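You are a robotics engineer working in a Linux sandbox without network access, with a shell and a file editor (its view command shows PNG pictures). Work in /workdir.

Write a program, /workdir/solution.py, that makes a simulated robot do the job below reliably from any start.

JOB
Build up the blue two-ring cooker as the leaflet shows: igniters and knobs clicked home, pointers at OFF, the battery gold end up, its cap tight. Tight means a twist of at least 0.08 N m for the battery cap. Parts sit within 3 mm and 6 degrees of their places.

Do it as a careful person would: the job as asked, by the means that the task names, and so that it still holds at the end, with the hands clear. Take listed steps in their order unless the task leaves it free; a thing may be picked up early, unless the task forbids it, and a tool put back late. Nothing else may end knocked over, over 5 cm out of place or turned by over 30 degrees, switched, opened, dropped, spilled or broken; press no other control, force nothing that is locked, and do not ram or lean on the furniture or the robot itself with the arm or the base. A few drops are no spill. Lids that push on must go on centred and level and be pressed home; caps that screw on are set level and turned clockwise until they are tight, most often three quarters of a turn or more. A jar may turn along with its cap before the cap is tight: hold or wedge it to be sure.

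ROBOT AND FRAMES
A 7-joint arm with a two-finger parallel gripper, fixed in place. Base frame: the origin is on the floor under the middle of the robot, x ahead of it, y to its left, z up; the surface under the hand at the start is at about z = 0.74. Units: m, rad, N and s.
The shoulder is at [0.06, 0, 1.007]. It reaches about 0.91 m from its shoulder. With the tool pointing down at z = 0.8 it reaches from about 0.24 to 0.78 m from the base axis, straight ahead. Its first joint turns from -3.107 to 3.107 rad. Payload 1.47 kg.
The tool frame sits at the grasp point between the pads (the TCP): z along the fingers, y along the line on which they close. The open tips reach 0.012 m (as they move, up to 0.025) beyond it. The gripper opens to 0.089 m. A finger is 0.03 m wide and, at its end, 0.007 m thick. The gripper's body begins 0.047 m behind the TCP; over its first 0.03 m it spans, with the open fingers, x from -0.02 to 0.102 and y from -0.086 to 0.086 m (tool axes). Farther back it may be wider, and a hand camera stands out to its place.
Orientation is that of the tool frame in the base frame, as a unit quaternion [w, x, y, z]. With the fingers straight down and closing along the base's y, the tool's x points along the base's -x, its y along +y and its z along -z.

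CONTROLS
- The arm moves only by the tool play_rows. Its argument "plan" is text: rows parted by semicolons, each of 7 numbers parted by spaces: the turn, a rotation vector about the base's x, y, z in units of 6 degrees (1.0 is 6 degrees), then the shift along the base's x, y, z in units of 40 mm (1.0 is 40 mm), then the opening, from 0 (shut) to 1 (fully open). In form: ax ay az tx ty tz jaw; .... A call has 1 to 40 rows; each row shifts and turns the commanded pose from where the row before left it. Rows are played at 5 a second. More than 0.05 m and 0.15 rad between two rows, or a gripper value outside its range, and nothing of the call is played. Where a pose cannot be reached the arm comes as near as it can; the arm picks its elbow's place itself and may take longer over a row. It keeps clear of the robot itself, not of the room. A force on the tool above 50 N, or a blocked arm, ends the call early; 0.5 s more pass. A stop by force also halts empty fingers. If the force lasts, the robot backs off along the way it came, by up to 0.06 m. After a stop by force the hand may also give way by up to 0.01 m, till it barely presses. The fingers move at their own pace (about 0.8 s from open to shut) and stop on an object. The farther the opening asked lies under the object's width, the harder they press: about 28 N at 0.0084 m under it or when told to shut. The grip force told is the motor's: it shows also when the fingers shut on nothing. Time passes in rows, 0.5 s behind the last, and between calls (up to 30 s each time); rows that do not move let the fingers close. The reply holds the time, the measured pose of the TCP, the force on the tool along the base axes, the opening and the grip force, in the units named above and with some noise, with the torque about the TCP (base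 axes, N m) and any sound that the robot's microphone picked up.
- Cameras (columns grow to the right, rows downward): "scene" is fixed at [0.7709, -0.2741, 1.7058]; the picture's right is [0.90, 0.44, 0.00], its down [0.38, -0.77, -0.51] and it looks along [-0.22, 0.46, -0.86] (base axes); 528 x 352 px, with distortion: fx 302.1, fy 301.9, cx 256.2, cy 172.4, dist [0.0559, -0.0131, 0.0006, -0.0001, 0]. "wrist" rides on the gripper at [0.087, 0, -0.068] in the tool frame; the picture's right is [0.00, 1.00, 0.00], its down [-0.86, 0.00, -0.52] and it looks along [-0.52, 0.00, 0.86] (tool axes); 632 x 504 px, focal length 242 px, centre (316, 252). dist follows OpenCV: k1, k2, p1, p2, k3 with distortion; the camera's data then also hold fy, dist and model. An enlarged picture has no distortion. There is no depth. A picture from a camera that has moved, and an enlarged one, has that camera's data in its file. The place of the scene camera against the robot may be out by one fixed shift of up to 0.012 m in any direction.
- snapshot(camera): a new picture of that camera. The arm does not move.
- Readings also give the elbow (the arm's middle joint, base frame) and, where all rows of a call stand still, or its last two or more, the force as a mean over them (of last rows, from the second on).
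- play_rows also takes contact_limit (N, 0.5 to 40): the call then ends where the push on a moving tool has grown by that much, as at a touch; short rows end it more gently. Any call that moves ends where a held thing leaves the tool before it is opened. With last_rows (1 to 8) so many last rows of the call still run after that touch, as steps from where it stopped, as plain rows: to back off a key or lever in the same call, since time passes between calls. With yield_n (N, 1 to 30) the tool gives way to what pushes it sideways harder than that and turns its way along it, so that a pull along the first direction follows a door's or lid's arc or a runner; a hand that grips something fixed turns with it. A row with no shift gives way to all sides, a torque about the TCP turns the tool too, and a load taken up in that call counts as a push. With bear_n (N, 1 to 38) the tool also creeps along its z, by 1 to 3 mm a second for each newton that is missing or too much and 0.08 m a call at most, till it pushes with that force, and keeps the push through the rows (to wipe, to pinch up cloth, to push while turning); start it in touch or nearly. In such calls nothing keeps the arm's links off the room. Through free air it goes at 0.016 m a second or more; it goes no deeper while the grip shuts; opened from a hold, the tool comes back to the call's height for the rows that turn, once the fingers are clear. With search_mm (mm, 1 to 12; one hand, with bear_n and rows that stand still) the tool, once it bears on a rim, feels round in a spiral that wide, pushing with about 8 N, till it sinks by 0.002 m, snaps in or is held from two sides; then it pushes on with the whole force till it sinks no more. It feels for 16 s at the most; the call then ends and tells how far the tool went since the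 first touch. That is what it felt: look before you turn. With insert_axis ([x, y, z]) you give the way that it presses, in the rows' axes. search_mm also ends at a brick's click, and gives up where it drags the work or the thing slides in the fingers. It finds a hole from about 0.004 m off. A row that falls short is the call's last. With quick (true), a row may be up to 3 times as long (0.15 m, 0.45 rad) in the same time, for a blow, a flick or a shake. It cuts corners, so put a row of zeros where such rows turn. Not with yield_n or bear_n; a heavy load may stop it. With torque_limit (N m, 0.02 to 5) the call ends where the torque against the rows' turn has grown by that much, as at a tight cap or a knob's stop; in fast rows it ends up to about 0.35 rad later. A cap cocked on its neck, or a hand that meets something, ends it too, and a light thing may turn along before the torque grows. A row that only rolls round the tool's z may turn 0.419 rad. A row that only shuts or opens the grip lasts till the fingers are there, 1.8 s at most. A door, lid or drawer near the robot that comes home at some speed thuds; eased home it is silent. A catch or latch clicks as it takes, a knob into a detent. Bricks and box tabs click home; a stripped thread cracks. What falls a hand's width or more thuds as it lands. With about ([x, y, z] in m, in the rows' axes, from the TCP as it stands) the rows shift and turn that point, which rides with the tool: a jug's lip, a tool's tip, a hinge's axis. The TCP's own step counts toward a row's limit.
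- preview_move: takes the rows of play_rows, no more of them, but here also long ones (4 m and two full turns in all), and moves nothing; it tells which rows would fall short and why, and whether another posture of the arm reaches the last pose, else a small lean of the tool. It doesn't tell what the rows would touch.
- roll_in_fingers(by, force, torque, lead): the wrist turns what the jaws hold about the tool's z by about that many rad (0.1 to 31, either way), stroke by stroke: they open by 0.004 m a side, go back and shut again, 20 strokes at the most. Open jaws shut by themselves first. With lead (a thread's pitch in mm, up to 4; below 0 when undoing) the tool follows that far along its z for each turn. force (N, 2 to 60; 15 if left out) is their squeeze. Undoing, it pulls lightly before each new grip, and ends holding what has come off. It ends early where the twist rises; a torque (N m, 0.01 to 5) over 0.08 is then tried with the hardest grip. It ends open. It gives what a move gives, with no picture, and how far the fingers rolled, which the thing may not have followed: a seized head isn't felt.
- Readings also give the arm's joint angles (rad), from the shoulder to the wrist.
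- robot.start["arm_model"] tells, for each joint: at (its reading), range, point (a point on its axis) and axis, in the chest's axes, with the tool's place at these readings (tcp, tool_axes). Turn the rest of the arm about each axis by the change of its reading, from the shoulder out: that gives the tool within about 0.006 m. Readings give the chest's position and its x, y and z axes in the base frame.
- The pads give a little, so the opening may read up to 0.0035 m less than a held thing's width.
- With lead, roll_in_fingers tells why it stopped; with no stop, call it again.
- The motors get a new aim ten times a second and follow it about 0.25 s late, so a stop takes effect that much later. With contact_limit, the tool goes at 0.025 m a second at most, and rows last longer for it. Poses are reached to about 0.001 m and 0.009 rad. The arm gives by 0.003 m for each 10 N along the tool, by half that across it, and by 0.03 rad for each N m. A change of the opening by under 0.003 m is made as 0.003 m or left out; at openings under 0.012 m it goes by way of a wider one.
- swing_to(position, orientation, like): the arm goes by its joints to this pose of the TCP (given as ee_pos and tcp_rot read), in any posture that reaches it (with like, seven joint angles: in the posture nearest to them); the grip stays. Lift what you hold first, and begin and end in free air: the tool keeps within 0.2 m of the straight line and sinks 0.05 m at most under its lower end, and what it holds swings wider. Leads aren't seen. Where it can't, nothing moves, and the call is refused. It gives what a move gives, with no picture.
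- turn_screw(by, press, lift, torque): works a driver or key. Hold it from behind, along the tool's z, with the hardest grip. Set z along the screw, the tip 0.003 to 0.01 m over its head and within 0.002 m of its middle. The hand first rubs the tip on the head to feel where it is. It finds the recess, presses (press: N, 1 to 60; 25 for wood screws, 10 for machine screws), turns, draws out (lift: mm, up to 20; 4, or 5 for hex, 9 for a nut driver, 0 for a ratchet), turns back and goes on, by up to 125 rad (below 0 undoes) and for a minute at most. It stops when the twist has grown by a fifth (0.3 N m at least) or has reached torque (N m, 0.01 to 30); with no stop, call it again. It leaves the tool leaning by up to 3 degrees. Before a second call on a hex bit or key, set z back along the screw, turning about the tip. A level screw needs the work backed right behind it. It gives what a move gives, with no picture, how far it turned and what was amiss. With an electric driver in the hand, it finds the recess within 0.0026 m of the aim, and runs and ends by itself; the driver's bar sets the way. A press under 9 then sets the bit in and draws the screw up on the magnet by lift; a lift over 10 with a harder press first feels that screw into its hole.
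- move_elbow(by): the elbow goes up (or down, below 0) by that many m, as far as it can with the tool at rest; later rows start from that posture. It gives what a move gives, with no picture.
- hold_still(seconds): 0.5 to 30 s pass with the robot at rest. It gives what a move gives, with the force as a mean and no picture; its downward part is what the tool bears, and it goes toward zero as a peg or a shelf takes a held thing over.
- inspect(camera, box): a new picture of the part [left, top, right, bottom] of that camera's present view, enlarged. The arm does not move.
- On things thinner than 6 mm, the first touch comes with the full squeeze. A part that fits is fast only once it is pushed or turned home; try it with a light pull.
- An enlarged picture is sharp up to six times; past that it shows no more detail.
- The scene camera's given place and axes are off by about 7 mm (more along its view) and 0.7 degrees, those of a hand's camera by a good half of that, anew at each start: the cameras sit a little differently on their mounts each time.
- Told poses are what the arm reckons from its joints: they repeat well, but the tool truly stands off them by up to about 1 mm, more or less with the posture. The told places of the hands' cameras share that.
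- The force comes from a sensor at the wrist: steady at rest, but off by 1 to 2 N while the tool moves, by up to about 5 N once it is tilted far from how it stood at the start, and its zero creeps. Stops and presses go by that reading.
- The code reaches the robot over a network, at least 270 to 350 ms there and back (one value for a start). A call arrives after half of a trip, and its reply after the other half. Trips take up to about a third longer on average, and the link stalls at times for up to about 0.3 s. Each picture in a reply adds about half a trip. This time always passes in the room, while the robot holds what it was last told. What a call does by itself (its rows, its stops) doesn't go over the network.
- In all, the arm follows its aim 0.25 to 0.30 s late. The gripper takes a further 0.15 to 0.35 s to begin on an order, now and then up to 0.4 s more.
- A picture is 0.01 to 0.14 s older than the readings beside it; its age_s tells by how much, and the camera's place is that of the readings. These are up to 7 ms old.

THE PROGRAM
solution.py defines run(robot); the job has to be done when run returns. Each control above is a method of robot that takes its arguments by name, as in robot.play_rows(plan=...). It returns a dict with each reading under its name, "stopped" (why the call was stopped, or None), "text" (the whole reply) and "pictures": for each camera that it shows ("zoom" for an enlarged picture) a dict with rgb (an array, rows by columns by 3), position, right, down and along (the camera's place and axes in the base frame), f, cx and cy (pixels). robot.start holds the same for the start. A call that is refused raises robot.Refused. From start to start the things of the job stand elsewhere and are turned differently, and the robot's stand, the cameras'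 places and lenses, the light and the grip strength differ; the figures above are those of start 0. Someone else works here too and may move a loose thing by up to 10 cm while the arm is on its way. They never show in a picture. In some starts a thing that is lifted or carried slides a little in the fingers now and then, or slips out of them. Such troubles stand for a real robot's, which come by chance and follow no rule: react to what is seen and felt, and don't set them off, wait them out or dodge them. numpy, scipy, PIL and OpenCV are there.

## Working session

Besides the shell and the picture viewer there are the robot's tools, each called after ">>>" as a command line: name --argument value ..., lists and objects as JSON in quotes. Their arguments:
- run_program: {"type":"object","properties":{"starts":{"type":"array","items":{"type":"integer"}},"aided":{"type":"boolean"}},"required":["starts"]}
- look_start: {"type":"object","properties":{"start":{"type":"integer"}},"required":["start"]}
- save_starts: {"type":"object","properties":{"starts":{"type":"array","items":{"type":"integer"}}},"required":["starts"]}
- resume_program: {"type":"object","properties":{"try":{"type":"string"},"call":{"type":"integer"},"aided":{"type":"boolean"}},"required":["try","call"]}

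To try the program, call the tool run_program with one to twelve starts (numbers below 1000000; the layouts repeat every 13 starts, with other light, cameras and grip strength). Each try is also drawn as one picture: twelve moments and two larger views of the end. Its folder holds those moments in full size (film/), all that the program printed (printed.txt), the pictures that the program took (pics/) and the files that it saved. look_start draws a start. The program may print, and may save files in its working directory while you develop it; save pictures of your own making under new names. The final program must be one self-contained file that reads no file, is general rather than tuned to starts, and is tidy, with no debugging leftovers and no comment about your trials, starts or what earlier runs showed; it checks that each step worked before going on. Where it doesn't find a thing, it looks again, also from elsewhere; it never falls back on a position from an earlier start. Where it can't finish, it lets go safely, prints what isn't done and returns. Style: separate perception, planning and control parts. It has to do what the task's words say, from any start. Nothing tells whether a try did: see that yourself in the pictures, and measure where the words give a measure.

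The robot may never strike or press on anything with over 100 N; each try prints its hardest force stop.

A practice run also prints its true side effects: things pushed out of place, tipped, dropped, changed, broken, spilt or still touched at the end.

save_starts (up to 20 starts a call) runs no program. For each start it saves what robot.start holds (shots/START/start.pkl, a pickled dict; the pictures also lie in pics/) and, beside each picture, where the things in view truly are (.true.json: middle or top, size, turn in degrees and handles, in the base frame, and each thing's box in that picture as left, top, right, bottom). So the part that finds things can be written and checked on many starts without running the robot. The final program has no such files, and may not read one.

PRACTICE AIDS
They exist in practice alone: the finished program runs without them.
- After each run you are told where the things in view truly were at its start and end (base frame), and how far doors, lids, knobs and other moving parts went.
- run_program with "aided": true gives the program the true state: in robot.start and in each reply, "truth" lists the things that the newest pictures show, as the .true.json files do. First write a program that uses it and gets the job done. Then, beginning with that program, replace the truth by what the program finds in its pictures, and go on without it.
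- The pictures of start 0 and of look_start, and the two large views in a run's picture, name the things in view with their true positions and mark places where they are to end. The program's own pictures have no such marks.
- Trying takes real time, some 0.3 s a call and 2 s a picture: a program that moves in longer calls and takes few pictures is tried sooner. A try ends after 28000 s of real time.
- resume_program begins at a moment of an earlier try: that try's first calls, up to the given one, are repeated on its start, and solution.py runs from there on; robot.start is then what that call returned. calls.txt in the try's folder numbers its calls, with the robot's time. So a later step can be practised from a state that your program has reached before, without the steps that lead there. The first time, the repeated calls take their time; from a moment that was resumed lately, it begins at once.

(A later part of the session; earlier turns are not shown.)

```bash
cd /workdir; cat src/20_cameras* src/22_matching*
```

```text
# ======================================================================================
# Perception: pictures, the cooker's place and the camera's mount
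# ======================================================================================

def ramp(values, low, high):
    return np.clip((values - low) / (high - low), 0, 1)


def find_edges(image, faintest=0.004):
    """Per pixel: how surely a sharp edge runs there, times 1 and times the cosine and sine of its doubled angle."""
    smooth = cv2.GaussianBlur(np.log(image.astype(np.float32) + 45), (0, 0), 0.8)
    across, down = (cv2.Sobel(smooth, cv2.CV_32F, *order, scale=1 / 8) for order in ((1, 0), (0, 1)))
    cosine, sine = (across ** 2 - down ** 2).mean(2), (2 * across * down).mean(2)
    size = np.sqrt(np.hypot(cosine, sine)) + 1e-6
    sharp = np.maximum(0, size - 0.8 * cv2.GaussianBlur(size, (0, 0), 2.5))
    noise = max(faintest, 1.6 * float(np.median(size)))
    strength = sharp ** 2 / (sharp ** 2 + noise ** 2) * (size / cv2.dilate(size, np.ones((3, 3)))) ** 2
    return np.dstack([strength, strength * cosine / size ** 2, strength * sine / size ** 2])


class View:
    """A picture with the pose of its camera; `correction` is the error of the camera's mount."""

    def __init__(self, picture, correction=None, mount=None, gap=Hand.OPEN):
        self.rgb, self.gap = picture["rgb"], gap
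        self.focal, self.centre = picture["f"], np.array([picture["cx"], picture["cy"]]) - 0.5
        if picture.get("dist") is not None:
            lens = np.array([[self.focal, 0, self.centre[0]], [0, self.focal, self.centre[1]], [0, 0, 1]])
            self.rgb = cv2.undistort(self.rgb, lens, np.array(picture["dist"], float))
        axes = np.transpose([picture["right"], picture["down"], picture["along"]])
        self.told = pose(picture["position"], turn(turn_vector(axes)))
        self.camera = self.told if correction is None else self.told @ correction
        self.tool = None if mount is None else self.told @ inverse(mount)
        self.size = np.array(self.rgb.shape[1::-1])

    @property
    def eye(self):
        return self.camera[:3, 3]

    def project(self, points):
        seen = (points - self.eye) @ self.camera[:3, :3]
        return self.focal * seen[..., :2] / np.maximum(seen[..., 2:], 0.01) + self.centre

    def rays(self, pixels):
        slopes = (np.asarray(pixels) - self.centre) / self.focal
        return np.concatenate([slopes, np.ones_like(slopes[..., :1])], -1) @ self.camera[:3, :3].T

    def on_level(self, pixels, height):
        rays = self.rays(pixels)
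        return self.eye + rays * (height - self.eye[2]) / np.minimum(rays[..., 2:], -1e-3)

    def pixel_size(self, point):
        return (point - self.eye) @ self.camera[:3, 2] / self.focal

    def holds(self, pixels, border=2):
        return ((pixels >= border) & (pixels < self.size - 1 - border)).all(-1)

    def shows(self, points):
        """Which of the points are in the picture and not behind the hand."""
        to_tool = inverse(self.tool)
        behind = Hand.hides(apply(to_tool, self.eye), apply(to_tool, points), self.gap, 0.6 * MM)
        return self.holds(self.project(points)) & ~behind

    def covered_by(self, solids, clouds, margin):
        """A mask of the pixels near convex solids, given by their corners, and near clouds of points."""
        mask = np.zeros(self.size[::-1], np.uint8)
        for corners in solids:
            cv2.fillConvexPoly(mask, cv2.convexHull(self.project(corners).astype(np.int32)), 1)
        for cloud in clouds:
            pixels = self.project(cloud)
            mask[*np.round(pixels[self.holds(pixels, 0)]).astype(int).T[::-1]] = 1
        return cv2.dilate(mask, round_kernel(min(round(margin / self.table_pixel), 20))) > 0

    @cached_property
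    def table_pixel(self):
        return self.pixel_size(self.on_level(self.size / 2, TABLE_HEIGHT))

    @cached_property
    def colours(self):
        """How well each pixel fits each of the parts' colours, from 0 to 1, in the light of its surroundings."""
        image = cv2.GaussianBlur(self.rgb, (0, 0), 0.8)
        window = 2 * int(np.clip(0.06 / self.table_pixel / 8, 4, 40)) + 1
        small = cv2.resize(image, None, fx=1 / 8, fy=1 / 8, interpolation=cv2.INTER_AREA)
        small = cv2.medianBlur(cv2.copyMakeBorder(small, *[window] * 4, cv2.BORDER_REFLECT), window)
        surroundings = cv2.resize(small[window:-window, window:-window], tuple(self.size))
        levels = np.log(image.astype(np.float32) + 20)
        relative = levels - np.log(surroundings.astype(np.float32) + 20)
        reddish, yellowish = levels[..., 0] - levels[..., 1], levels[..., 1] - levels[..., 2]
        cooler, lighter = relative[..., 2] - relative[..., 0], relative.mean(2)
        grey = ramp(reddish, 0.24, 0.14) * ramp(yellowish, 0.24, 0.14) * ramp(yellowish, -0.5, -0.3)
        return {"red": ramp(reddish, 0.3, 0.45) * ramp(yellowish, 0.4, 0.25),
                "brass": ramp(yellowish, 0.27, 0.45) * ramp(reddish, 0.02, 0.12),
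                "green": ramp(yellowish - reddish, 0.12, 0.26) * ramp(reddish, 0.14, 0.06),
                "dark": grey * ramp(lighter, -0.25, -0.55),
                "pale": grey * np.maximum(ramp(cooler, 0.02, 0.14) * ramp(lighter, -0.5, -0.25), ramp(lighter, 0.4, 0.7)),
                "white": grey * ramp(lighter, -0.15, 0.15)}

    @cached_property
    def strong_edges(self):
        return find_edges(self.rgb, 0.015)

    def detail(self, mask):
        """How much edge runs in several directions near each pixel; a straight edge counts for little."""
        edges = cv2.GaussianBlur(self.strong_edges * mask[..., None], (0, 0), min(6 * MM / self.table_pixel, 25))
        return edges[..., 0] - 0.85 * np.hypot(edges[..., 1], edges[..., 2])


def blue_mask(rgb):
    red, green, blue = rgb.astype(np.float32).transpose(2, 0, 1)
    return (blue > 1.45 * red + 12) & (blue > 1.12 * green)


def blue_spot(view):
    """Where the largest blue patch of a picture lies at the cooker's height, or None."""
    mask = cv2.morphologyEx(blue_mask(view.rgb).astype(np.uint8), cv2.MORPH_OPEN, np.ones((3, 3)))
    count, labels = cv2.connectedComponents(mask)
    best, best_size = None, 60
    for label in range(1, count):
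        points = view.on_level(np.argwhere(labels == label)[:, ::-1], TABLE_HEIGHT - TABLE_LEVEL)
        spot = np.median(points, axis=0)
        if len(points) > best_size and 0.2 < np.hypot(*spot[:2]) < 1.0:
            best, best_size = spot, len(points)
    return best


def white_dots(view, height):
    """The pixels of round white spots on blue, and their diameters if they lie at that height."""
    red = view.rgb[..., 0].astype(np.float32)
    reach = int(np.clip(9 * MM / view.pixel_size(view.on_level(view.size / 2, height)), 4, 60))
    window = np.ones((2 * reach + 1, 2 * reach + 1), np.uint8)
    contrast = red - cv2.morphologyEx(cv2.GaussianBlur(red, (0, 0), 1), cv2.MORPH_OPEN, window)
    mask = (contrast > np.maximum(20, 0.5 * cv2.dilate(contrast, np.ones((7, 7))))).astype(np.uint8)
    bluish = view.rgb[..., 2] > 1.15 * red
    pixels, diameters = [], []
    for contour in cv2.findContours(mask, cv2.RETR_LIST, cv2.CHAIN_APPROX_NONE)[0]:
        rim = contour[:, 0].astype(float)
        if len(rim) < 10 or not view.holds(rim, 6).all():
            continue
        on_panel = view.on_level(rim, height)
        radii = np.linalg.norm(on_panel - on_panel.mean(0), axis=1)
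        diameter = 2 * radii.mean() + view.pixel_size(on_panel[0])
        if not 3.5 * MM < diameter < 12 * MM or radii.std() > 0.13 * radii.mean():
            continue
        inside = cv2.drawContours(np.zeros_like(mask), [contour], -1, 1, -1)
        near = cv2.dilate(inside, round_kernel(2)) > 0
        ring = (cv2.dilate(inside, round_kernel(5)) > 0) & ~near
        if mask[inside > 0].mean() < 0.95 or bluish[ring].mean() < 0.7:
            continue
        dark, light = np.median(red[ring]), np.median(red[inside > 0])
        weights = np.clip(2 * (red[near] - dark) / max(light - dark, 1) - 0.5, 0, 1)
        pixels.append(np.average(np.argwhere(near)[:, ::-1], axis=0, weights=weights + 1e-9))
        diameters.append(diameter)
    return np.reshape(pixels, (-1, 2)), np.array(diameters)


def cooker_from_dots(view):
    """The cooker's rough pose from the two large and two small dots on its panel, or None."""
    height = TABLE_HEIGHT - TABLE_LEVEL
    pixels, diameters = white_dots(view, height)
    points = view.on_level(pixels, height)
    span = PANEL_DOTS[2] - PANEL_DOTS[0]
    best, best_error = None, 5 * MM
    for left, right in grid(*[np.flatnonzero(diameters > 7 * MM)] * 2):
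        scale = np.linalg.norm(points[right] - points[left]) / np.linalg.norm(span)
        if abs(scale - 1) > 0.12:
            continue
        rotation = shortest_turn(span, points[right] - points[left])
        expected = points[left] + scale * (PANEL_DOTS - PANEL_DOTS[0]) @ rotation.T
        error = np.linalg.norm(expected[:, None] - points, axis=2).min(1).max()
        if error < best_error and rotation[2, 2] > 0:
            first_dot = view.eye + (points[left] - view.eye) / scale
            best, best_error = pose(first_dot - rotation @ PANEL_DOTS[0], rotation), error
    return best


def sighted_dots(view, cooker, correction, tolerance):
    """The panel's dots that a picture shows near their expected places, as (told camera, dot, ray) triples."""
    view.camera = view.told @ correction
    pixels, diameters = white_dots(view, cooker[2, 3])
    points = view.on_level(pixels, cooker[2, 3])
    sightings = []
    for index, dot in enumerate(PANEL_DOTS):
        misses = np.linalg.norm(points - apply(cooker, dot), axis=1) + ((diameters > 7 * MM) == index % 2)
        if len(misses) and misses.min() < tolerance:
            sightings.append((view.told, dot, np.append((pixels[misses.argmin()] - view.centre) / view.focal, 1)))
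    return sightings


def adjust_cooker(sightings, cooker):
    """Fits the cooker's pose and the mount's error to the sightings; also gives how far each one is missed."""
    cameras, dots, rays = (np.array(column) for column in zip(*sightings))

    def unpack(values):
        return shifted(cooker @ pose(rotation=turn(Z * values[3])), values[:3]), nudge(values[4:])

    def misses(values):
        frame, error = unpack(values)
        true = cameras @ error
        seen = np.einsum("ni,nij->nj", apply(frame, dots) - true[:, :3, 3], true[:, :3, :3])
        return seen[:, :2] - rays[:, :2] * seen[:, 2:]

    def residuals(values):
        return np.r_[misses(values).ravel() / (0.15 * MM), values[4:7] / (5 * MM), values[7:] / 0.01]

    fit = least_squares(residuals, np.zeros(10), loss="soft_l1", f_scale=2, x_scale=MM)
    return *unpack(fit.x), np.linalg.norm(misses(fit.x), axis=1)


def calibration(views, cooker):
    """The cooker's pose, the mount's error and the number of sightings that agree, starting from a rough pose."""
    correction, misses = np.eye(4), np.zeros(0)
    for tolerance in (35 * MM, 10 * MM, 3 * MM):
        sightings = [sighting for view in views for sighting in sighted_dots(view, cooker, correction, tolerance)]
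        if sightings:
            cooker, correction, misses = adjust_cooker(sightings, cooker)
    return cooker, correction, np.sum(misses < MM)


# ======================================================================================
# Perception: matching shapes to pictures
# ======================================================================================

# How far a shape may shift and turn while it is fitted.
FREE = np.array([10 * MM, 10 * MM, 10 * MM, 0.3, 0.3, 0.3])
HELD_FIRMLY = np.array([0.7 * MM, 0.5 * MM, 1.2 * MM, 0.01, 0.02, 0.01])
HELD_LOOSELY = np.array([1.5 * MM, 0.7 * MM, 4 * MM, 0.015, 0.08, 0.015])
# Slides in the fingers that are tried: across and down in millimetres, and a tip in degrees.
SLIDES = np.r_[grid([0], [-7, -3, 0, 3, 7], [-5, 0, 5]), grid([0], [0, 4], [-33, -25, -17, -10, 10, 17, 25, 33]),
               grid([-4, 4], [-3, 3], [0])]


class Cutout:
    """A view's surroundings of a point, at a scale that suits a shape, with the edges in them."""

    BINS = 12

    def __init__(self, view, point, reach, shape):
        self.view = view
        native = view.pixel_size(point)
        self.pixel = max(min(shape.size / 170, 0.6 * MM), 0.8 * native)
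        self.scale = native / self.pixel
        half = int(1.1 * (reach + shape.size / 2) / self.pixel) + 8
        self.origin = view.project(point) - half / self.scale
        self.side = 2 * half + 1
        self.edges = find_edges(self.resampled(view.rgb))

    def resampled(self, image):
        image = cv2.GaussianBlur(image.astype(np.float32), (0, 0), max(0.3, 0.45 / self.scale))
        warp = np.c_[np.eye(2) * self.scale, -self.origin * self.scale]
        return cv2.warpAffine(image, warp, (self.side, self.side), borderMode=cv2.BORDER_REPLICATE)

    def project(self, points):
        return (self.view.project(points) - self.origin) * self.scale

    def outline(self, shape, frame, step, terrain):
        """The shape's visible edges: their points in space, their pixels and their normals in the picture.

        With a terrain, those that it or the hand hides are left out.
        """
        points, tangents = shape.outline(apply(inverse(frame), self.view.eye), step)
        points, tangents = apply(frame, points), tangents @ frame[:3, :3].T
        if terrain is not None:
            seen = self.view.shows(points) & ~terrain.hides(self.view.eye, points)
            points, tangents = points[seen], tangents[seen]
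        pixels = self.project(points)
        along = unit(self.project(points + 0.1 * MM * tangents) - pixels)
        return points, pixels, along[:, ::-1] * [1, -1]

    def responses(self, pixels, normals, offsets):
        """How surely an edge with each normal lies at each offset along that normal."""
        spots = (pixels[:, None] + normals[:, None] * offsets[:, None]).astype(np.float32)
        strength, cosine, sine = cv2.remap(self.edges, spots, None, cv2.INTER_LINEAR).transpose(2, 0, 1)
        agreement = cosine * (normals[:, :1] ** 2 - normals[:, 1:] ** 2) + sine * 2 * normals[:, :1] * normals[:, 1:]
        return strength * np.maximum(0, agreement / (strength + 1e-6)) ** 4

    def coarse_edges(self, factor):
        """Maps, smaller by the factor, of how surely an edge of each direction runs nearby."""
        strength, cosine, sine = self.edges.transpose(2, 0, 1)
        maps = []
        for angle in around(self.BINS):
            agreement = np.maximum(0, (cosine * np.cos(angle) + sine * np.sin(angle)) / (strength + 1e-6))
            response = cv2.GaussianBlur((strength * agreement ** 3).astype(np.float32), (0, 0), 0.7)
            spread = cv2.GaussianBlur(cv2.dilate(response, round_kernel(factor // 2 + 1)), (0, 0), 0.6 * factor)
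            maps.append(spread[::factor, ::factor])
        return np.array(maps)


def visible_patches(kind, frame, eye):
    """The colours of a part that face the eye, each with its points in space."""
    own_eye = apply(inverse(frame), eye)
    return [(colour, apply(frame, points[kind.shape.shows(own_eye, points)])) for colour, points in kind.patches]


def rough_poses(kind, cutouts, point, reach, levels):
    """For each rotation, the best pose in which the part rests on one of the levels near the point; best first."""
    shape = kind.shape
    cell = min(shape.size / 45, 2.2 * MM)
    across = np.arange(-reach, reach + cell / 2, cell)
    offsets = grid(across, across, np.array(levels) - levels[0])
    layers = []
    for cutout in cutouts:
        factor = max(1, round(cell / cutout.pixel))
        colours = [cv2.blur(cutout.resampled(cutout.view.colours[colour]), (factor, factor))[::factor, ::factor]
                   for colour, _ in kind.patches]
        layers.append((cutout, factor, np.array([*cutout.coarse_edges(factor), *colours])))
    found = []
    for rotation in kind.rests:
        middle = np.r_[point[:2], levels[0] - ((shape.sparse - shape.middle) @ rotation[2]).min()]
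        frame = pose(middle - rotation @ shape.middle, rotation)
        total = 0
        for cutout, factor, maps in layers:
            _, pixels, normals = cutout.outline(shape, frame, 2 * cell, None)
            layer = np.round(np.arctan2(normals[:, 1], normals[:, 0]) / np.pi * cutout.BINS).astype(int) % cutout.BINS
            weights = np.full(len(layer), 1 / len(layer))
            for index, (_, points) in enumerate(visible_patches(kind, frame, cutout.view.eye)):
                pixels, layer = np.r_[pixels, cutout.project(points)], np.r_[layer, [cutout.BINS + index] * len(points)]
                weights = np.r_[weights, np.full(len(points), 0.25 / len(kind.patches) / max(1, len(points)))]
            shifts = np.round((cutout.project(middle + offsets) - cutout.project(middle)) / factor).astype(int)
            low = shifts.min(0)
            windows = sliding_window_view(maps, np.ptp(shifts, axis=0)[::-1] + 1, axis=(1, 2))
            corners = np.clip(np.round(pixels / factor).astype(int) + low, 0, np.array(windows.shape[2:0:-1]) - 1)
            scores = np.tensordot(weights.astype(np.float32), windows[layer.astype(int), *corners.T[::-1]], 1)
            total = total + scores[*(shifts - low).T[::-1]]
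        found.append((total.max(), shifted(frame, offsets[total.argmax()])))
    return [frame for _, frame in sorted(found, key=lambda entry: -entry[0])]


def refine(shape, frame, cutouts, terrain, spread=FREE, capture=None, pivot=None):
    """Draws the shape's outline onto the edges of all pictures; gives its pose and each picture's own shift.

    `spread` tells how far the part may shift along and turn about each axis of the pivot. Several pictures never
    agree exactly, so each may also shift a little by itself; and each may grow, as size tells little of distance.
    """
    finest = 1.1 * max(cutout.pixel for cutout in cutouts)
    capture = capture or max(min(shape.size / 30, 3 * MM), 1.5 * finest)
    pivot = pose(apply(frame, shape.middle)) if pivot is None else pivot
    axes = pivot[:3, :3]
    slack = [0.35 * MM, 0.35 * MM, 0.01] if len(cutouts) > 1 else [1e-6, 1e-6, 0.5 * MM / shape.size]
    stiffness = 1 / np.r_[spread, np.tile(slack, len(cutouts))] ** 2
    state = np.zeros(len(stiffness))
    for width in np.r_[np.geomspace(capture, finest, 9), finest, finest]:
        normal, pull = np.diag(stiffness), -stiffness * state
        for index, cutout in enumerate(cutouts):
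            points, pixels, normals = cutout.outline(shape, frame, shape.size / 50, terrain)
            if len(points) == 0:
                continue
            own = slice(6 + 3 * index, 9 + 3 * index)
            slopes = np.zeros((len(points), len(state)))
            for axis in range(3):
                moved = cutout.project(points + 0.1 * MM * axes[:, axis]) - pixels
                slopes[:, axis] = np.sum(moved * normals, axis=1) * cutout.pixel / (0.1 * MM)
            slopes[:, 3:6] = np.cross((points - pivot[:3, 3]) @ axes, slopes[:, :3])
            slopes[:, own] = np.c_[normals, np.sum((pixels - pixels.mean(0)) * normals, axis=1) * cutout.pixel]
            pixels = pixels + normals * (slopes[:, own] @ state[own])[:, None] / cutout.pixel
            offsets = np.linspace(-2.5, 2.5, int(7 * width / cutout.pixel) + 2) * width
            weights = cutout.responses(pixels, normals, offsets / cutout.pixel) * np.exp(-0.5 * (offsets / width) ** 2)
            misses = 1.4 * weights @ offsets / (weights.sum(1) + 1e-6)
            trust = 100 * weights.max(1) / len(points) / width ** 2
            normal, pull = normal + slopes.T @ (slopes * trust[:, None]), pull + slopes.T @ (trust * misses)
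        step = np.linalg.solve(normal, pull)
        state += step
        frame = pivot @ nudge(step) @ inverse(pivot) @ frame
        pivot = shifted(pivot, axes @ step[:3])
    return frame, state[6:].reshape(-1, 3)[:, :2]


@dataclass
class Match:
    """A part's pose, with the shares of its outline and of its main colour that the pictures bear out."""

    frame: np.ndarray
    edges: float
    colours: float
    weight: float = 0.0                 # how much it explains; ranks poses in the same pictures

    @property
    def score(self):
        """Ranks matches at different places."""
        return self.edges * (0.5 + min(self.colours, 0.6))

    @property
    def convincing(self):
        return self.edges > 0.44 and self.colours > 0.25 or self.edges > 0.53 and self.colours > 0.1


def rate(kind, frame, cutouts, shifts, terrain):
    shape, offsets = kind.shape, np.linspace(-1.5, 1.5, 7)
    found, visible, whole, evidence, colours = 0, 0, 0, 0, {colour: [] for colour, _ in kind.patches}
    for cutout, shift in zip(cutouts, shifts):
        view = cutout.view
        points, pixels, normals = cutout.outline(shape, frame, shape.size / 70, None)
        weights = np.where(shape.on_silhouette(*(apply(inverse(frame), p) for p in (view.eye, points))), 1, 0.4)
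        bearings = (normals @ [1, 1j]) ** 2
        lengthwise = np.real(bearings * np.conj(np.average(bearings, weights=weights)))
        weights *= np.maximum(0.2, 1 - 1.3 * lengthwise)  # any straight edge would pass for a long side
        shown = view.shows(points) & ~terrain.hides(view.eye, points)
        near = (cutout.responses(pixels + shift / cutout.pixel, normals, offsets) * np.exp(-0.12 * offsets ** 2)).max(1)
        found, visible, whole = found + near @ (weights * shown), visible + weights @ shown, whole + weights.sum()
        crowding = np.exp(-cdist(pixels, pixels, "sqeuclidean") * (cutout.pixel * 70 / shape.size) ** 2).sum(1)
        evidence += (near - 0.2) @ (shown / crowding)
        for colour, points in visible_patches(kind, frame, view.eye):
            pixels = view.project(points[view.shows(points) & ~terrain.hides(view.eye, points)])
            colours[colour] += list(view.colours[colour][*np.round(pixels).astype(int).T[::-1]])
    if "pale" in colours and terrain.is_over_cooker(kind.middle(frame)):
        colours["pale"] = []  # the steel top is just as pale
    shares = [np.mean(values) if values else 0.4 for values in colours.values()]
    weight = max(evidence, 0) * (1 + min(np.mean(shares), 0.6))
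    return Match(frame, found / max(visible, 0.35 * whole), shares[0], weight)


def best_match(kind, frames, cutouts, terrain, spread=FREE, pivot=None):
    fits = [refine(kind.shape, frame, cutouts, terrain, spread, pivot=pivot) for frame in frames]
    matches = [rate(kind, frame, cutouts, shifts, terrain) for frame, shifts in fits]
    return max(matches, key=lambda match: match.weight)


def locate(kind, views, point, reach, terrain, hints=()):
    """The pose of a part of that kind, near the point or one of the hinted poses, that fits the pictures best."""
    cutouts = [Cutout(view, point, reach, kind.shape) for view in views]
    levels = terrain.levels_near(point, reach + kind.shape.size / 2)
    frames = rough_poses(kind, cutouts, point, reach, levels)
    other_way_up = [frame for frame in frames if frame[:3, 2] @ frames[0][:3, 2] < -0.5]
    match = best_match(kind, [*hints, *frames[:5], *other_way_up[:1]], cutouts, terrain)
    flipped = best_match(kind, [match.frame @ kind.shape.flip], cutouts, terrain)
    foot, flipped_foot = (apply(each.frame, kind.shape.sparse)[:, 2].min() for each in (match, flipped))
    return flipped if flipped.weight > 1.1 * match.weight and flipped_foot > min(foot, levels[0]) - 8 * MM else match


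def locate_held(kind, frame, view, terrain):
    """The pose of a part that is expected at `frame` in the fingers, where it may have slid down or tipped."""
    cloud = apply(inverse(view.tool) @ frame, kind.shape.cloud)
    pinched = cloud[Hand.on_pads(cloud, view.gap)]
    downhill = unit(Z - view.tool[2, :3] * [1, 0, 1])
    pinch = view.tool @ pose(pinched.mean(0) if len(pinched) else cloud.mean(0), turn(Y * np.arcsin(downhill[0])))
    cutouts = [Cutout(view, kind.middle(frame), 12 * MM, kind.shape)]
    firm = best_match(kind, [frame], cutouts, terrain, HELD_FIRMLY, pinch)
    frames = [pinch @ pose(np.array([across, 0, down]) * MM, turn(Y * tip * DEG)) @ inverse(pinch) @ frame
              for across, down, tip in SLIDES]
    loose = best_match(kind, frames, cutouts, terrain, HELD_LOOSELY, pinch)
    return loose if loose.edges > firm.edges + 0.06 else firm


class Behind:
    """Stands in for a terrain where a held part may hide things as well."""

    def __init__(self, terrain, shape, frame):
        self.terrain, self.shape, self.to_shape = terrain, shape, inverse(frame)

    def hides(self, eye, points):
        eye_there, points_there = apply(self.to_shape, eye), apply(self.to_shape, points)
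        sight = points_there[:, None] + unit(eye_there - points_there)[:, None] * spaced(0, 0.1, 1.5 * MM)[:, None]
        return self.terrain.hides(eye, points) | self.shape.contains(sight).any(1)


def likely_spots(kind, views, terrain, area, ignored):
    """Where the pictures show the colour and the busy edges of a part that is not known yet; likeliest first.

    `ignored` names what is passed over: the "cooker" and the known parts, only the "parts", or "nothing".
    """
    cell = 2 * MM
    axes = [np.arange(low, high, cell) for low, high in area.T]
    ground = terrain.on_ground(grid(*axes)).reshape(len(axes[0]), len(axes[1]), 3)
    piled = -terrain.clearance(ground)
    points = ground + Z * (piled + kind.showiest_height)[..., None]
    radius = round(kind.shape.radius / cell)
    inner = ring_kernel(radius - 4 if kind is SUPPORT else 0, radius + 1)
    outer = ring_kernel(radius + 3, radius + 8)
    body = [apply(terrain.cooker, grid(*BODY_OUTLINE.T, [BOARD_LEVEL, 0]))] if ignored == "cooker" else []
    parts = [apply(frame, shape.cloud) for shape, frame in terrain.things if ignored != "nothing" or shape is kind.shape]
    fixtures = [apply(terrain.cooker, shape.sparse + at) for shape, at in FIXTURES
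                if ignored != "nothing" and shape is not DISC_SHAPE]
    total, weight = np.zeros(piled.shape), np.zeros(piled.shape)
    for view in views:
        fingers = [apply(view.tool, grid(*box.T)) for box in Hand.finger_boxes(view.gap)[[0, 1, 4, 5]]]
        free = ~view.covered_by(fingers + body, parts, 3 * MM)
        layers = [free, free * sum(view.colours[colour] for colour, _ in kind.patches if colour != "white"),
                  view.detail(free & ~view.covered_by([], fixtures, 2.5 * MM))]
        pixels = view.project(points).astype(np.float32)
        seen, colour, detail = cv2.split(cv2.remap(cv2.blur(np.float32(np.dstack(layers)), (3, 3)), pixels, None,
                                                   cv2.INTER_LINEAR))
        standing_out = cv2.filter2D(colour, -1, inner) - cv2.filter2D(colour, -1, outer)
        seen = cv2.filter2D(seen, -1, inner) ** 2
        total += seen * (np.maximum(standing_out, 0) + 0.15) * (cv2.filter2D(detail, -1, inner) + 0.003)
        weight += seen
    likeness = np.float32(total / (weight + 0.5))
    peaks = (likeness == cv2.dilate(likeness, round_kernel(max(8, radius // 2)))) & (likeness > 0.001)
    peaks[:, 0] = False
    peaks &= piled < 45 * MM
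    return points[peaks][np.argsort(-likeness[peaks])]


def find_parts(kind, count, views, terrain, area, ignored, ruled_out=()):
    """Matches of that kind in the area of the cooker's frame, best first; it stops at `count` good ones."""
    matches = []
    spots = [spot for spot in likely_spots(kind, views, terrain, area, ignored)
             if all(np.linalg.norm((spot - other)[:2]) > 12 * MM for other in ruled_out)]
    for spot in spots[:6 + 2 * count]:
        good = [view for view in views if view.shows(spot[None])[0] and not terrain.hides(view.eye, spot[None])[0]]
        good.sort(key=lambda view: np.abs(view.project(spot) / view.size - 0.5).max())
        if good and all(np.linalg.norm((spot - kind.middle(other.frame))[:2]) > kind.shape.radius for other in matches):
            matches.append(locate(kind, good[:2], spot, 6 * MM + 0.3 * kind.shape.height, terrain))
            matches.sort(key=lambda match: -match.score)
            if len(matches) >= count and matches[count - 1].score > 0.6:
                break
    return matches
```

```bash
cd /workdir; cat src/50_workplace* src/60_job*
```

```text
# ======================================================================================
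# Control: carrying the camera about, and keeping track of what it has seen
# ======================================================================================

@dataclass(eq=False)
class Part:
    """A part and its last known pose; `sure` once close pictures have borne that out."""

    kind: Kind
    frame: np.ndarray
    missing: bool = False
    sure: bool = False
    mistakes: list = field(default_factory=list)    # where the hand went for it in vain

    @property
    def middle(self):
        return self.kind.middle(self.frame)


class Workplace:
    """What is known of the table, and the moves that carry the hand and its camera over it."""

    SAFE_HEIGHT = 1.0
    CALIBRATION_VIEWS = (((0, -10), -90, 50, 0.21, 90), ((0, -10), 180, 55, 0.25, 180), ((0, -10), 0, 55, 0.25, 0),
                         ((-109, -10), -90, 75, 0.15, -90), ((60, -10), 90, 75, 0.15, 90))
    SURVEY_SPOTS = ((-420, 190), (-270, 170), (-420, -30), (-260, -40), (-90, -70), (90, -70), (260, -40), (420, -30),
                    (270, 170), (420, 190))

    def __init__(self, robot):
        self.arm = Arm(robot)
        self.kinematics = Kinematics(robot.start)
        self.start_views = [View(robot.start["pictures"][camera]) for camera in ("wrist", "scene")]
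        self.cooker = None
        self.parts = []
        self.held = None
        self.load = np.zeros((0, 3))

    def terrain(self, without=None):
        present = [part for part in self.parts if not part.missing and part not in (without, self.held)]
        return Terrain(self.cooker, [(part.kind.shape, part.frame) for part in present])

    def space(self, without=None):
        return Space(self.kinematics, self.terrain(without))

    def cooker_direction(self, azimuth, rise=0):
        return self.cooker[:3, :3] @ direction_at(azimuth * DEG, rise * DEG)

    def travel(self, goal, joints, space):
        """Takes the tool to the pose over all that is in the way; False where the robot can't get there."""
        arm = self.arm
        riders = np.vstack([Hand.outer_points(round(arm.gap, 3)), self.load])
        path = space.way(arm.tool, arm.joints, goal, joints, riders)
        if arm.can_follow(path):
            arm.follow(path, rest=1)
        if arm.miss(goal) > 8 * MM or abs(arm.joints - joints).max() > 1.0:
            return self.swing_over(goal, joints)
        return True

    def go_to(self, goal):
        space = self.space()
        return self.travel(goal, space.postures(goal[None])[0][0], space)

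    def swing_over(self, goal, joints):
        """Goes up, swings by the joints into a posture like the given one, and comes down."""
        arm = self.arm
        for height in (self.SAFE_HEIGHT, self.SAFE_HEIGHT - 0.07):
            above = shifted(goal, Z * max(0, height - goal[2, 3]))
            (above_joints,), (reached,) = self.kinematics.solve(above[None], joints)
            if reached:
                arm.rise(max(0, height - arm.tool[2, 3]), arm.ROW_SHIFT)
                if arm.swing(above, above_joints) and arm.can_follow([goal]):
                    arm.follow([goal], rest=1)
                    return arm.miss(goal) < 8 * MM
        return False

    def stand_clear(self):
        self.arm.rise(max(0, self.SAFE_HEIGHT - self.arm.tool[2, 3]), self.arm.ROW_SHIFT / 2)
        self.arm.open_to(Hand.OPEN)

    def look(self, point, width, distance, wish, heading=np.zeros(3), at=None):
        """An enlarged picture of the point, or of the part `at` it, from the best place that the arm gets to."""
        space, sight = self.space(), self.terrain(at)

        def costs(directions):
            return wish(directions) + 3.0 * sight.hides(point + distance * directions, point + 2 * MM * Z, 2)

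        for goal, joints in space.lookouts(point, distance, self.arm.mount, self.arm.joints, costs, heading)[:4]:
            self.arm.jaw = 1.0
            if self.travel(goal, joints, space):
                return self.arm.close_up(point, width)
        return None

    def wide_views(self, aims):
        """Pictures of the surroundings of points, each taken as nearly as may be from a given direction."""
        views = [self.look(point, 0.38, 0.28, lambda directions: 2 * angle_between(directions, wanted))
                 for point, wanted in aims]
        return [view for view in views if view is not None]

    def survey_views(self, spots, rise=78, swerve=0):
        return self.wide_views([(apply(self.cooker, [x * MM, y * MM, BOARD_LEVEL]),
                                 self.cooker_direction(np.degrees(np.arctan2(y - 90, x / 2)) + swerve, rise))
                                for x, y in spots])

    def close_ups(self, part, earlier=()):
        """Two pictures of a part from different sides, and from other sides than the earlier ones."""
        size, views = part.kind.shape.size, []

        def wish(directions):
            apart = [(weight, angle_between(directions, view.eye - part.middle))
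                     for weight, taken in ((2, views), (1, earlier)) for view in taken]
            return (abs(angle_between(directions, Z) - 30 * DEG)
                    + sum(weight * np.maximum(0, 55 * DEG - angle) for weight, angle in apart))

        for _ in range(2):
            view = self.look(part.middle, 1.3 * size + 35 * MM, 0.15 + 0.4 * size, wish, at=part)
            if view is not None:
                views.append(view)
        return views

    def find_cooker(self):
        """Looks down on the blue patches of the first pictures, then all over the table, for the panel's dots."""
        spots = [spot for spot in map(blue_spot, self.start_views) if spot is not None]
        spots += [0.5 * level_direction(azimuth) + Z * (TABLE_HEIGHT - TABLE_LEVEL)
                  for azimuth in (0, 0.7, -0.7, 1.4, -1.4)]
        for spot in spots:
            for _ in range(2):
                outward = unit((spot - self.kinematics.shoulder) * [1, 1, 0])
                rotation = turn(Z * np.arctan2(-outward[1], -outward[0])) @ FINGERS_DOWN
                goal = pose(spot + 0.22 * Z - 0.07 * outward, rotation)
                if not self.swing_over(goal, self.kinematics.solve(goal[None])[0][0]):
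                    break
                view = self.arm.close_up(spot, 0.4)
                self.cooker = cooker_from_dots(view)
                if self.cooker is not None:
                    return view
                spot = blue_spot(self.arm.snapshot())
                if spot is None:
                    break
        raise Stuck("the cooker was not found")

    def calibrate(self, first_view):
        """Finds the cooker's exact pose and the error of the camera's mount from the dots, seen from all sides."""
        views = [first_view]
        for attempt in range(4):
            for (x, y), azimuth, rise, distance, heading in self.CALIBRATION_VIEWS:
                wanted = self.cooker_direction(azimuth + 35 * attempt, rise)
                views.append(self.look(apply(self.cooker, [x * MM, y * MM, 0]), 1.35 * distance, distance,
                                       lambda directions: 2 * angle_between(directions, wanted),
                                       0.5 * self.cooker_direction(heading)))
            self.cooker, correction, agreeing = calibration([view for view in views if view], self.cooker)
            if agreeing >= 25:
                self.arm.correction = correction
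                log('calibrated', len(views), agreeing, correction[:3, 3] * 1000, self.cooker[:3, 3] * 1000)  #DEV
                return
        raise Stuck("the dots on the cooker's panel were not seen well enough")

    def survey(self):
        """Notes where each part seems to be, from left to right."""
        views = self.survey_views(self.SURVEY_SPOTS)
        for kind in KINDS:
            matches = find_parts(kind, kind.count, views, self.terrain(), SEARCH_OUTLINE, "cooker")[:kind.count]
            matches.sort(key=lambda match: match.frame[:3, 3] @ self.cooker[:3, 0])
            self.parts += [Part(kind, match.frame) for match in matches]
            self.parts += [Part(kind, self.cooker, missing=True) for _ in range(kind.count - len(matches))]

    def measure(self, part, seat=None, looks=1):
        """Takes a close look at a part, which may be in or near that seat, and corrects its pose; False if it is gone."""
        kind, terrain, earlier = part.kind, self.terrain(part), []
        near_seat = seat is not None and np.linalg.norm(kind.middle(seat) - part.middle) < 25 * MM
        was_sure, part.missing, part.sure = part.sure, False, False
        for _ in range(looks):
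            views = self.close_ups(part, earlier)
            if not views:
                break
            match = locate(kind, views, part.middle, 10 * MM, terrain, [part.frame, seat] if near_seat else [part.frame])
            log('measure', kind.name, 'e %.2f c %.2f' % (match.edges, match.colours), 'moved', (kind.middle(match.frame) - part.middle) * 1000, truth_error(kind, match.frame))  #DEV
            keep('measure', kind=KINDS.index(kind), frame=part.frame, found=match.frame, seat=seat)  #DEV
            middle = kind.middle(match.frame)
            stayed = was_sure and np.linalg.norm(middle - part.middle) < 2.5 * MM
            suspect = sum(np.linalg.norm(middle - spot) < 6 * MM for spot in part.mistakes) > 1
            if match.convincing and not suspect or match.edges > 0.5 and (match.convincing or stayed):
                part.frame, part.sure = kind.squared(match.frame, self.cooker), True
                return True
            earlier += views
        part.missing = True
        return False

    def find(self, part, seat):
        """Measures a part; if it has gone, looks for it nearby and then all over the table."""
        if not part.missing and self.measure(part, seat, looks=2):
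            return
        place, ruled_out = apply(inverse(self.cooker), part.middle)[:2], []
        point = self.terrain().on_ground(place[None])[0]
        views = self.wide_views([(point, self.cooker_direction(azimuth, 72)) for azimuth in (-90, 30, 150)])
        if self.search(part, seat, views, np.clip([place - 0.15, place + 0.15], *SEARCH_OUTLINE), ruled_out):
            return
        for rise, swerve in ((78, 0), (62, 50), (62, -50), (70, 130)):
            views = self.survey_views([*self.SURVEY_SPOTS, (-84, 140), (84, 140)], rise, swerve)
            if self.search(part, seat, views, SEARCH_OUTLINE, ruled_out):
                return
            unsure = [other for other in self.parts if not other.sure and not other.missing]
            if not all([self.measure(other) for other in unsure]):
                ruled_out.clear()
        raise Stuck(f"the {part.kind.name} was not found")

    def search(self, part, seat, views, area, ruled_out):
        """Takes a close look at the likeliest places of a missing part in the pictures; whether it is at one of them."""
        for ignored, tries in (("parts", 3), ("nothing", 2)):
            matches = find_parts(part.kind, 1, views, self.terrain(), area, ignored, ruled_out)
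            log('search', part.kind.name, ['%.2f/%.2f' % (m.edges, m.colours) for m in matches[:5]], truth_error(part.kind, matches[0].frame) if matches else '')  #DEV
            keep('search', kind=KINDS.index(part.kind), area=area, count=len(views))  #DEV
            for match in [match for match in matches if match.score > 0.18 and match.colours > 0.02][:tries]:
                part.frame = match.frame
                if self.measure(part, seat):
                    return True
                ruled_out.append(part.middle)
        return False


# ======================================================================================
# The job
# ======================================================================================

class Assembly:
    """Works through the leaflet. A step counts as done once pictures show its part fastened in its seat."""

    ROUNDS = 16
    SEAT_OFFSET, SEAT_ANGLE = 2.6 * MM, 4.5 * DEG

    def __init__(self, site):
        self.site, self.hand = site, Handler(site)
        self.steps = leaflet_steps()
        self.parts = {}
        self.done, self.fastened = set(), set()
        self.rounds = dict.fromkeys(self.steps, 0)
        self.refused = {step: [] for step in self.steps}

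    @property
    def pending(self):
        return [step for step in self.steps if step not in self.done]

    def build(self):
        self.work_off()
        self.doubt(self.site.cooker[:3, 3], np.inf)
        self.work_off()

    def work_off(self):
        while self.pending:
            step = self.pending[0]
            checkpoint(self, step)  #DEV
            self.rounds[step] += 1
            if self.rounds[step] > self.ROUNDS:
                raise Stuck(f"the {step.name} could not be fitted")
            try:
                self.advance(step)
            except Trouble as trouble:
                print(f"{step.name}: {trouble}")
                if self.site.held is not None:
                    self.doubt(self.site.arm.tool[:3, 3], 0.15)
                self.hand.empty_hand(trouble)
                if self.parts[step].missing:
                    self.site.find(self.parts[step], self.seat_of(step).frame)

    def doubt(self, point, distance):
        """Has the loose parts in sight near a point looked at once more."""
        hidden = {step.covers for step in self.done}
        self.done -= {step for step in self.done - hidden - self.fastened
                      if np.linalg.norm((self.parts[step].middle - point)[:2]) < distance}

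    def part_for(self, step):
        if step not in self.parts:
            free = [part for part in self.site.parts if part.kind is step.kind and part not in self.parts.values()]
            self.parts[step] = min(free, key=lambda part: part.missing)
        return self.parts[step]

    def seat_of(self, step):
        return replace(step.seat, frame=self.site.cooker @ step.seat.frame)

    def advance(self, step):
        """Looks at the step's part, and does what comes next: moves it, presses it home or ticks it off."""
        site, part, seat = self.site, self.part_for(step), self.seat_of(step)
        site.find(part, seat.frame)
        beside, above, angle = step.misfit(inverse(site.cooker) @ part.frame)
        if beside < 0.02: log('misfit %.1f %.1f %.1f' % (beside * 1000, above * 1000, angle / DEG), (inverse(site.cooker) @ part.frame - step.seat.frame)[:3, 3] * 1000)  #DEV
        entered = beside < self.SEAT_OFFSET and above < step.depth - 2 * MM and angle < 2 * self.SEAT_ANGLE
        seated = beside < self.SEAT_OFFSET and abs(above) < self.SEAT_OFFSET and angle < self.SEAT_ANGLE
        if seated and (step in self.fastened or not step.fastening):
            self.done.add(step)
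        elif entered and step.fastening == "click":
            if self.hand.press(part, seat):
                self.fastened.add(step)
        else:
            self.fastened.discard(step)
            self.bring(step, part, seat, unscrew=step.fastening == "thread" and beside < 2 * self.SEAT_OFFSET)

    def bring(self, step, part, seat, unscrew):
        """Takes the part to its seat, or to a rest on the way there."""
        hand, refused = self.hand, self.refused[step]
        move = Planner(self.site.space(part), part.kind).first_move(part.frame, seat, refused)
        if move is None:
            refused.clear()
            raise Trouble("no way to take it was found")
        log('move', 'seat' if move.place is seat else 'rest', 'cost %.1f w %.0f tilt %.0f' % (move.cost, move.width * 1000, angle_between((part.frame @ move.grasp)[:3, 2], -Z) / DEG))  #DEV
        tool, clicks = part.frame @ move.grasp, hand.arm.clicks
        try:
            hand.take(part, move, unscrew)
            if move.place is not seat:
                return hand.set_down(move.place)
            hand.insert(step, seat)
        except OutOfReach:
            refused.append(tool)
            raise
        if hand.screw_tight() if step.fastening == "thread" else step.fastening and hand.arm.clicks > clicks:
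            self.fastened.add(step)
        hand.let_go()


def run(robot):
    site = Workplace(robot)
    assembly = Assembly(site)
    try:
        site.calibrate(site.find_cooker())
        site.survey()
        assembly.build()
        print("The cooker is built up.")
    except (Stuck, Trouble, robot.Refused) as reason:
        print(f"Stopped: {reason}. Not done: {', '.join(step.name for step in assembly.pending)}.")
        if site.held is not None:
            assembly.hand.empty_hand(reason)
    site.stand_clear()
```

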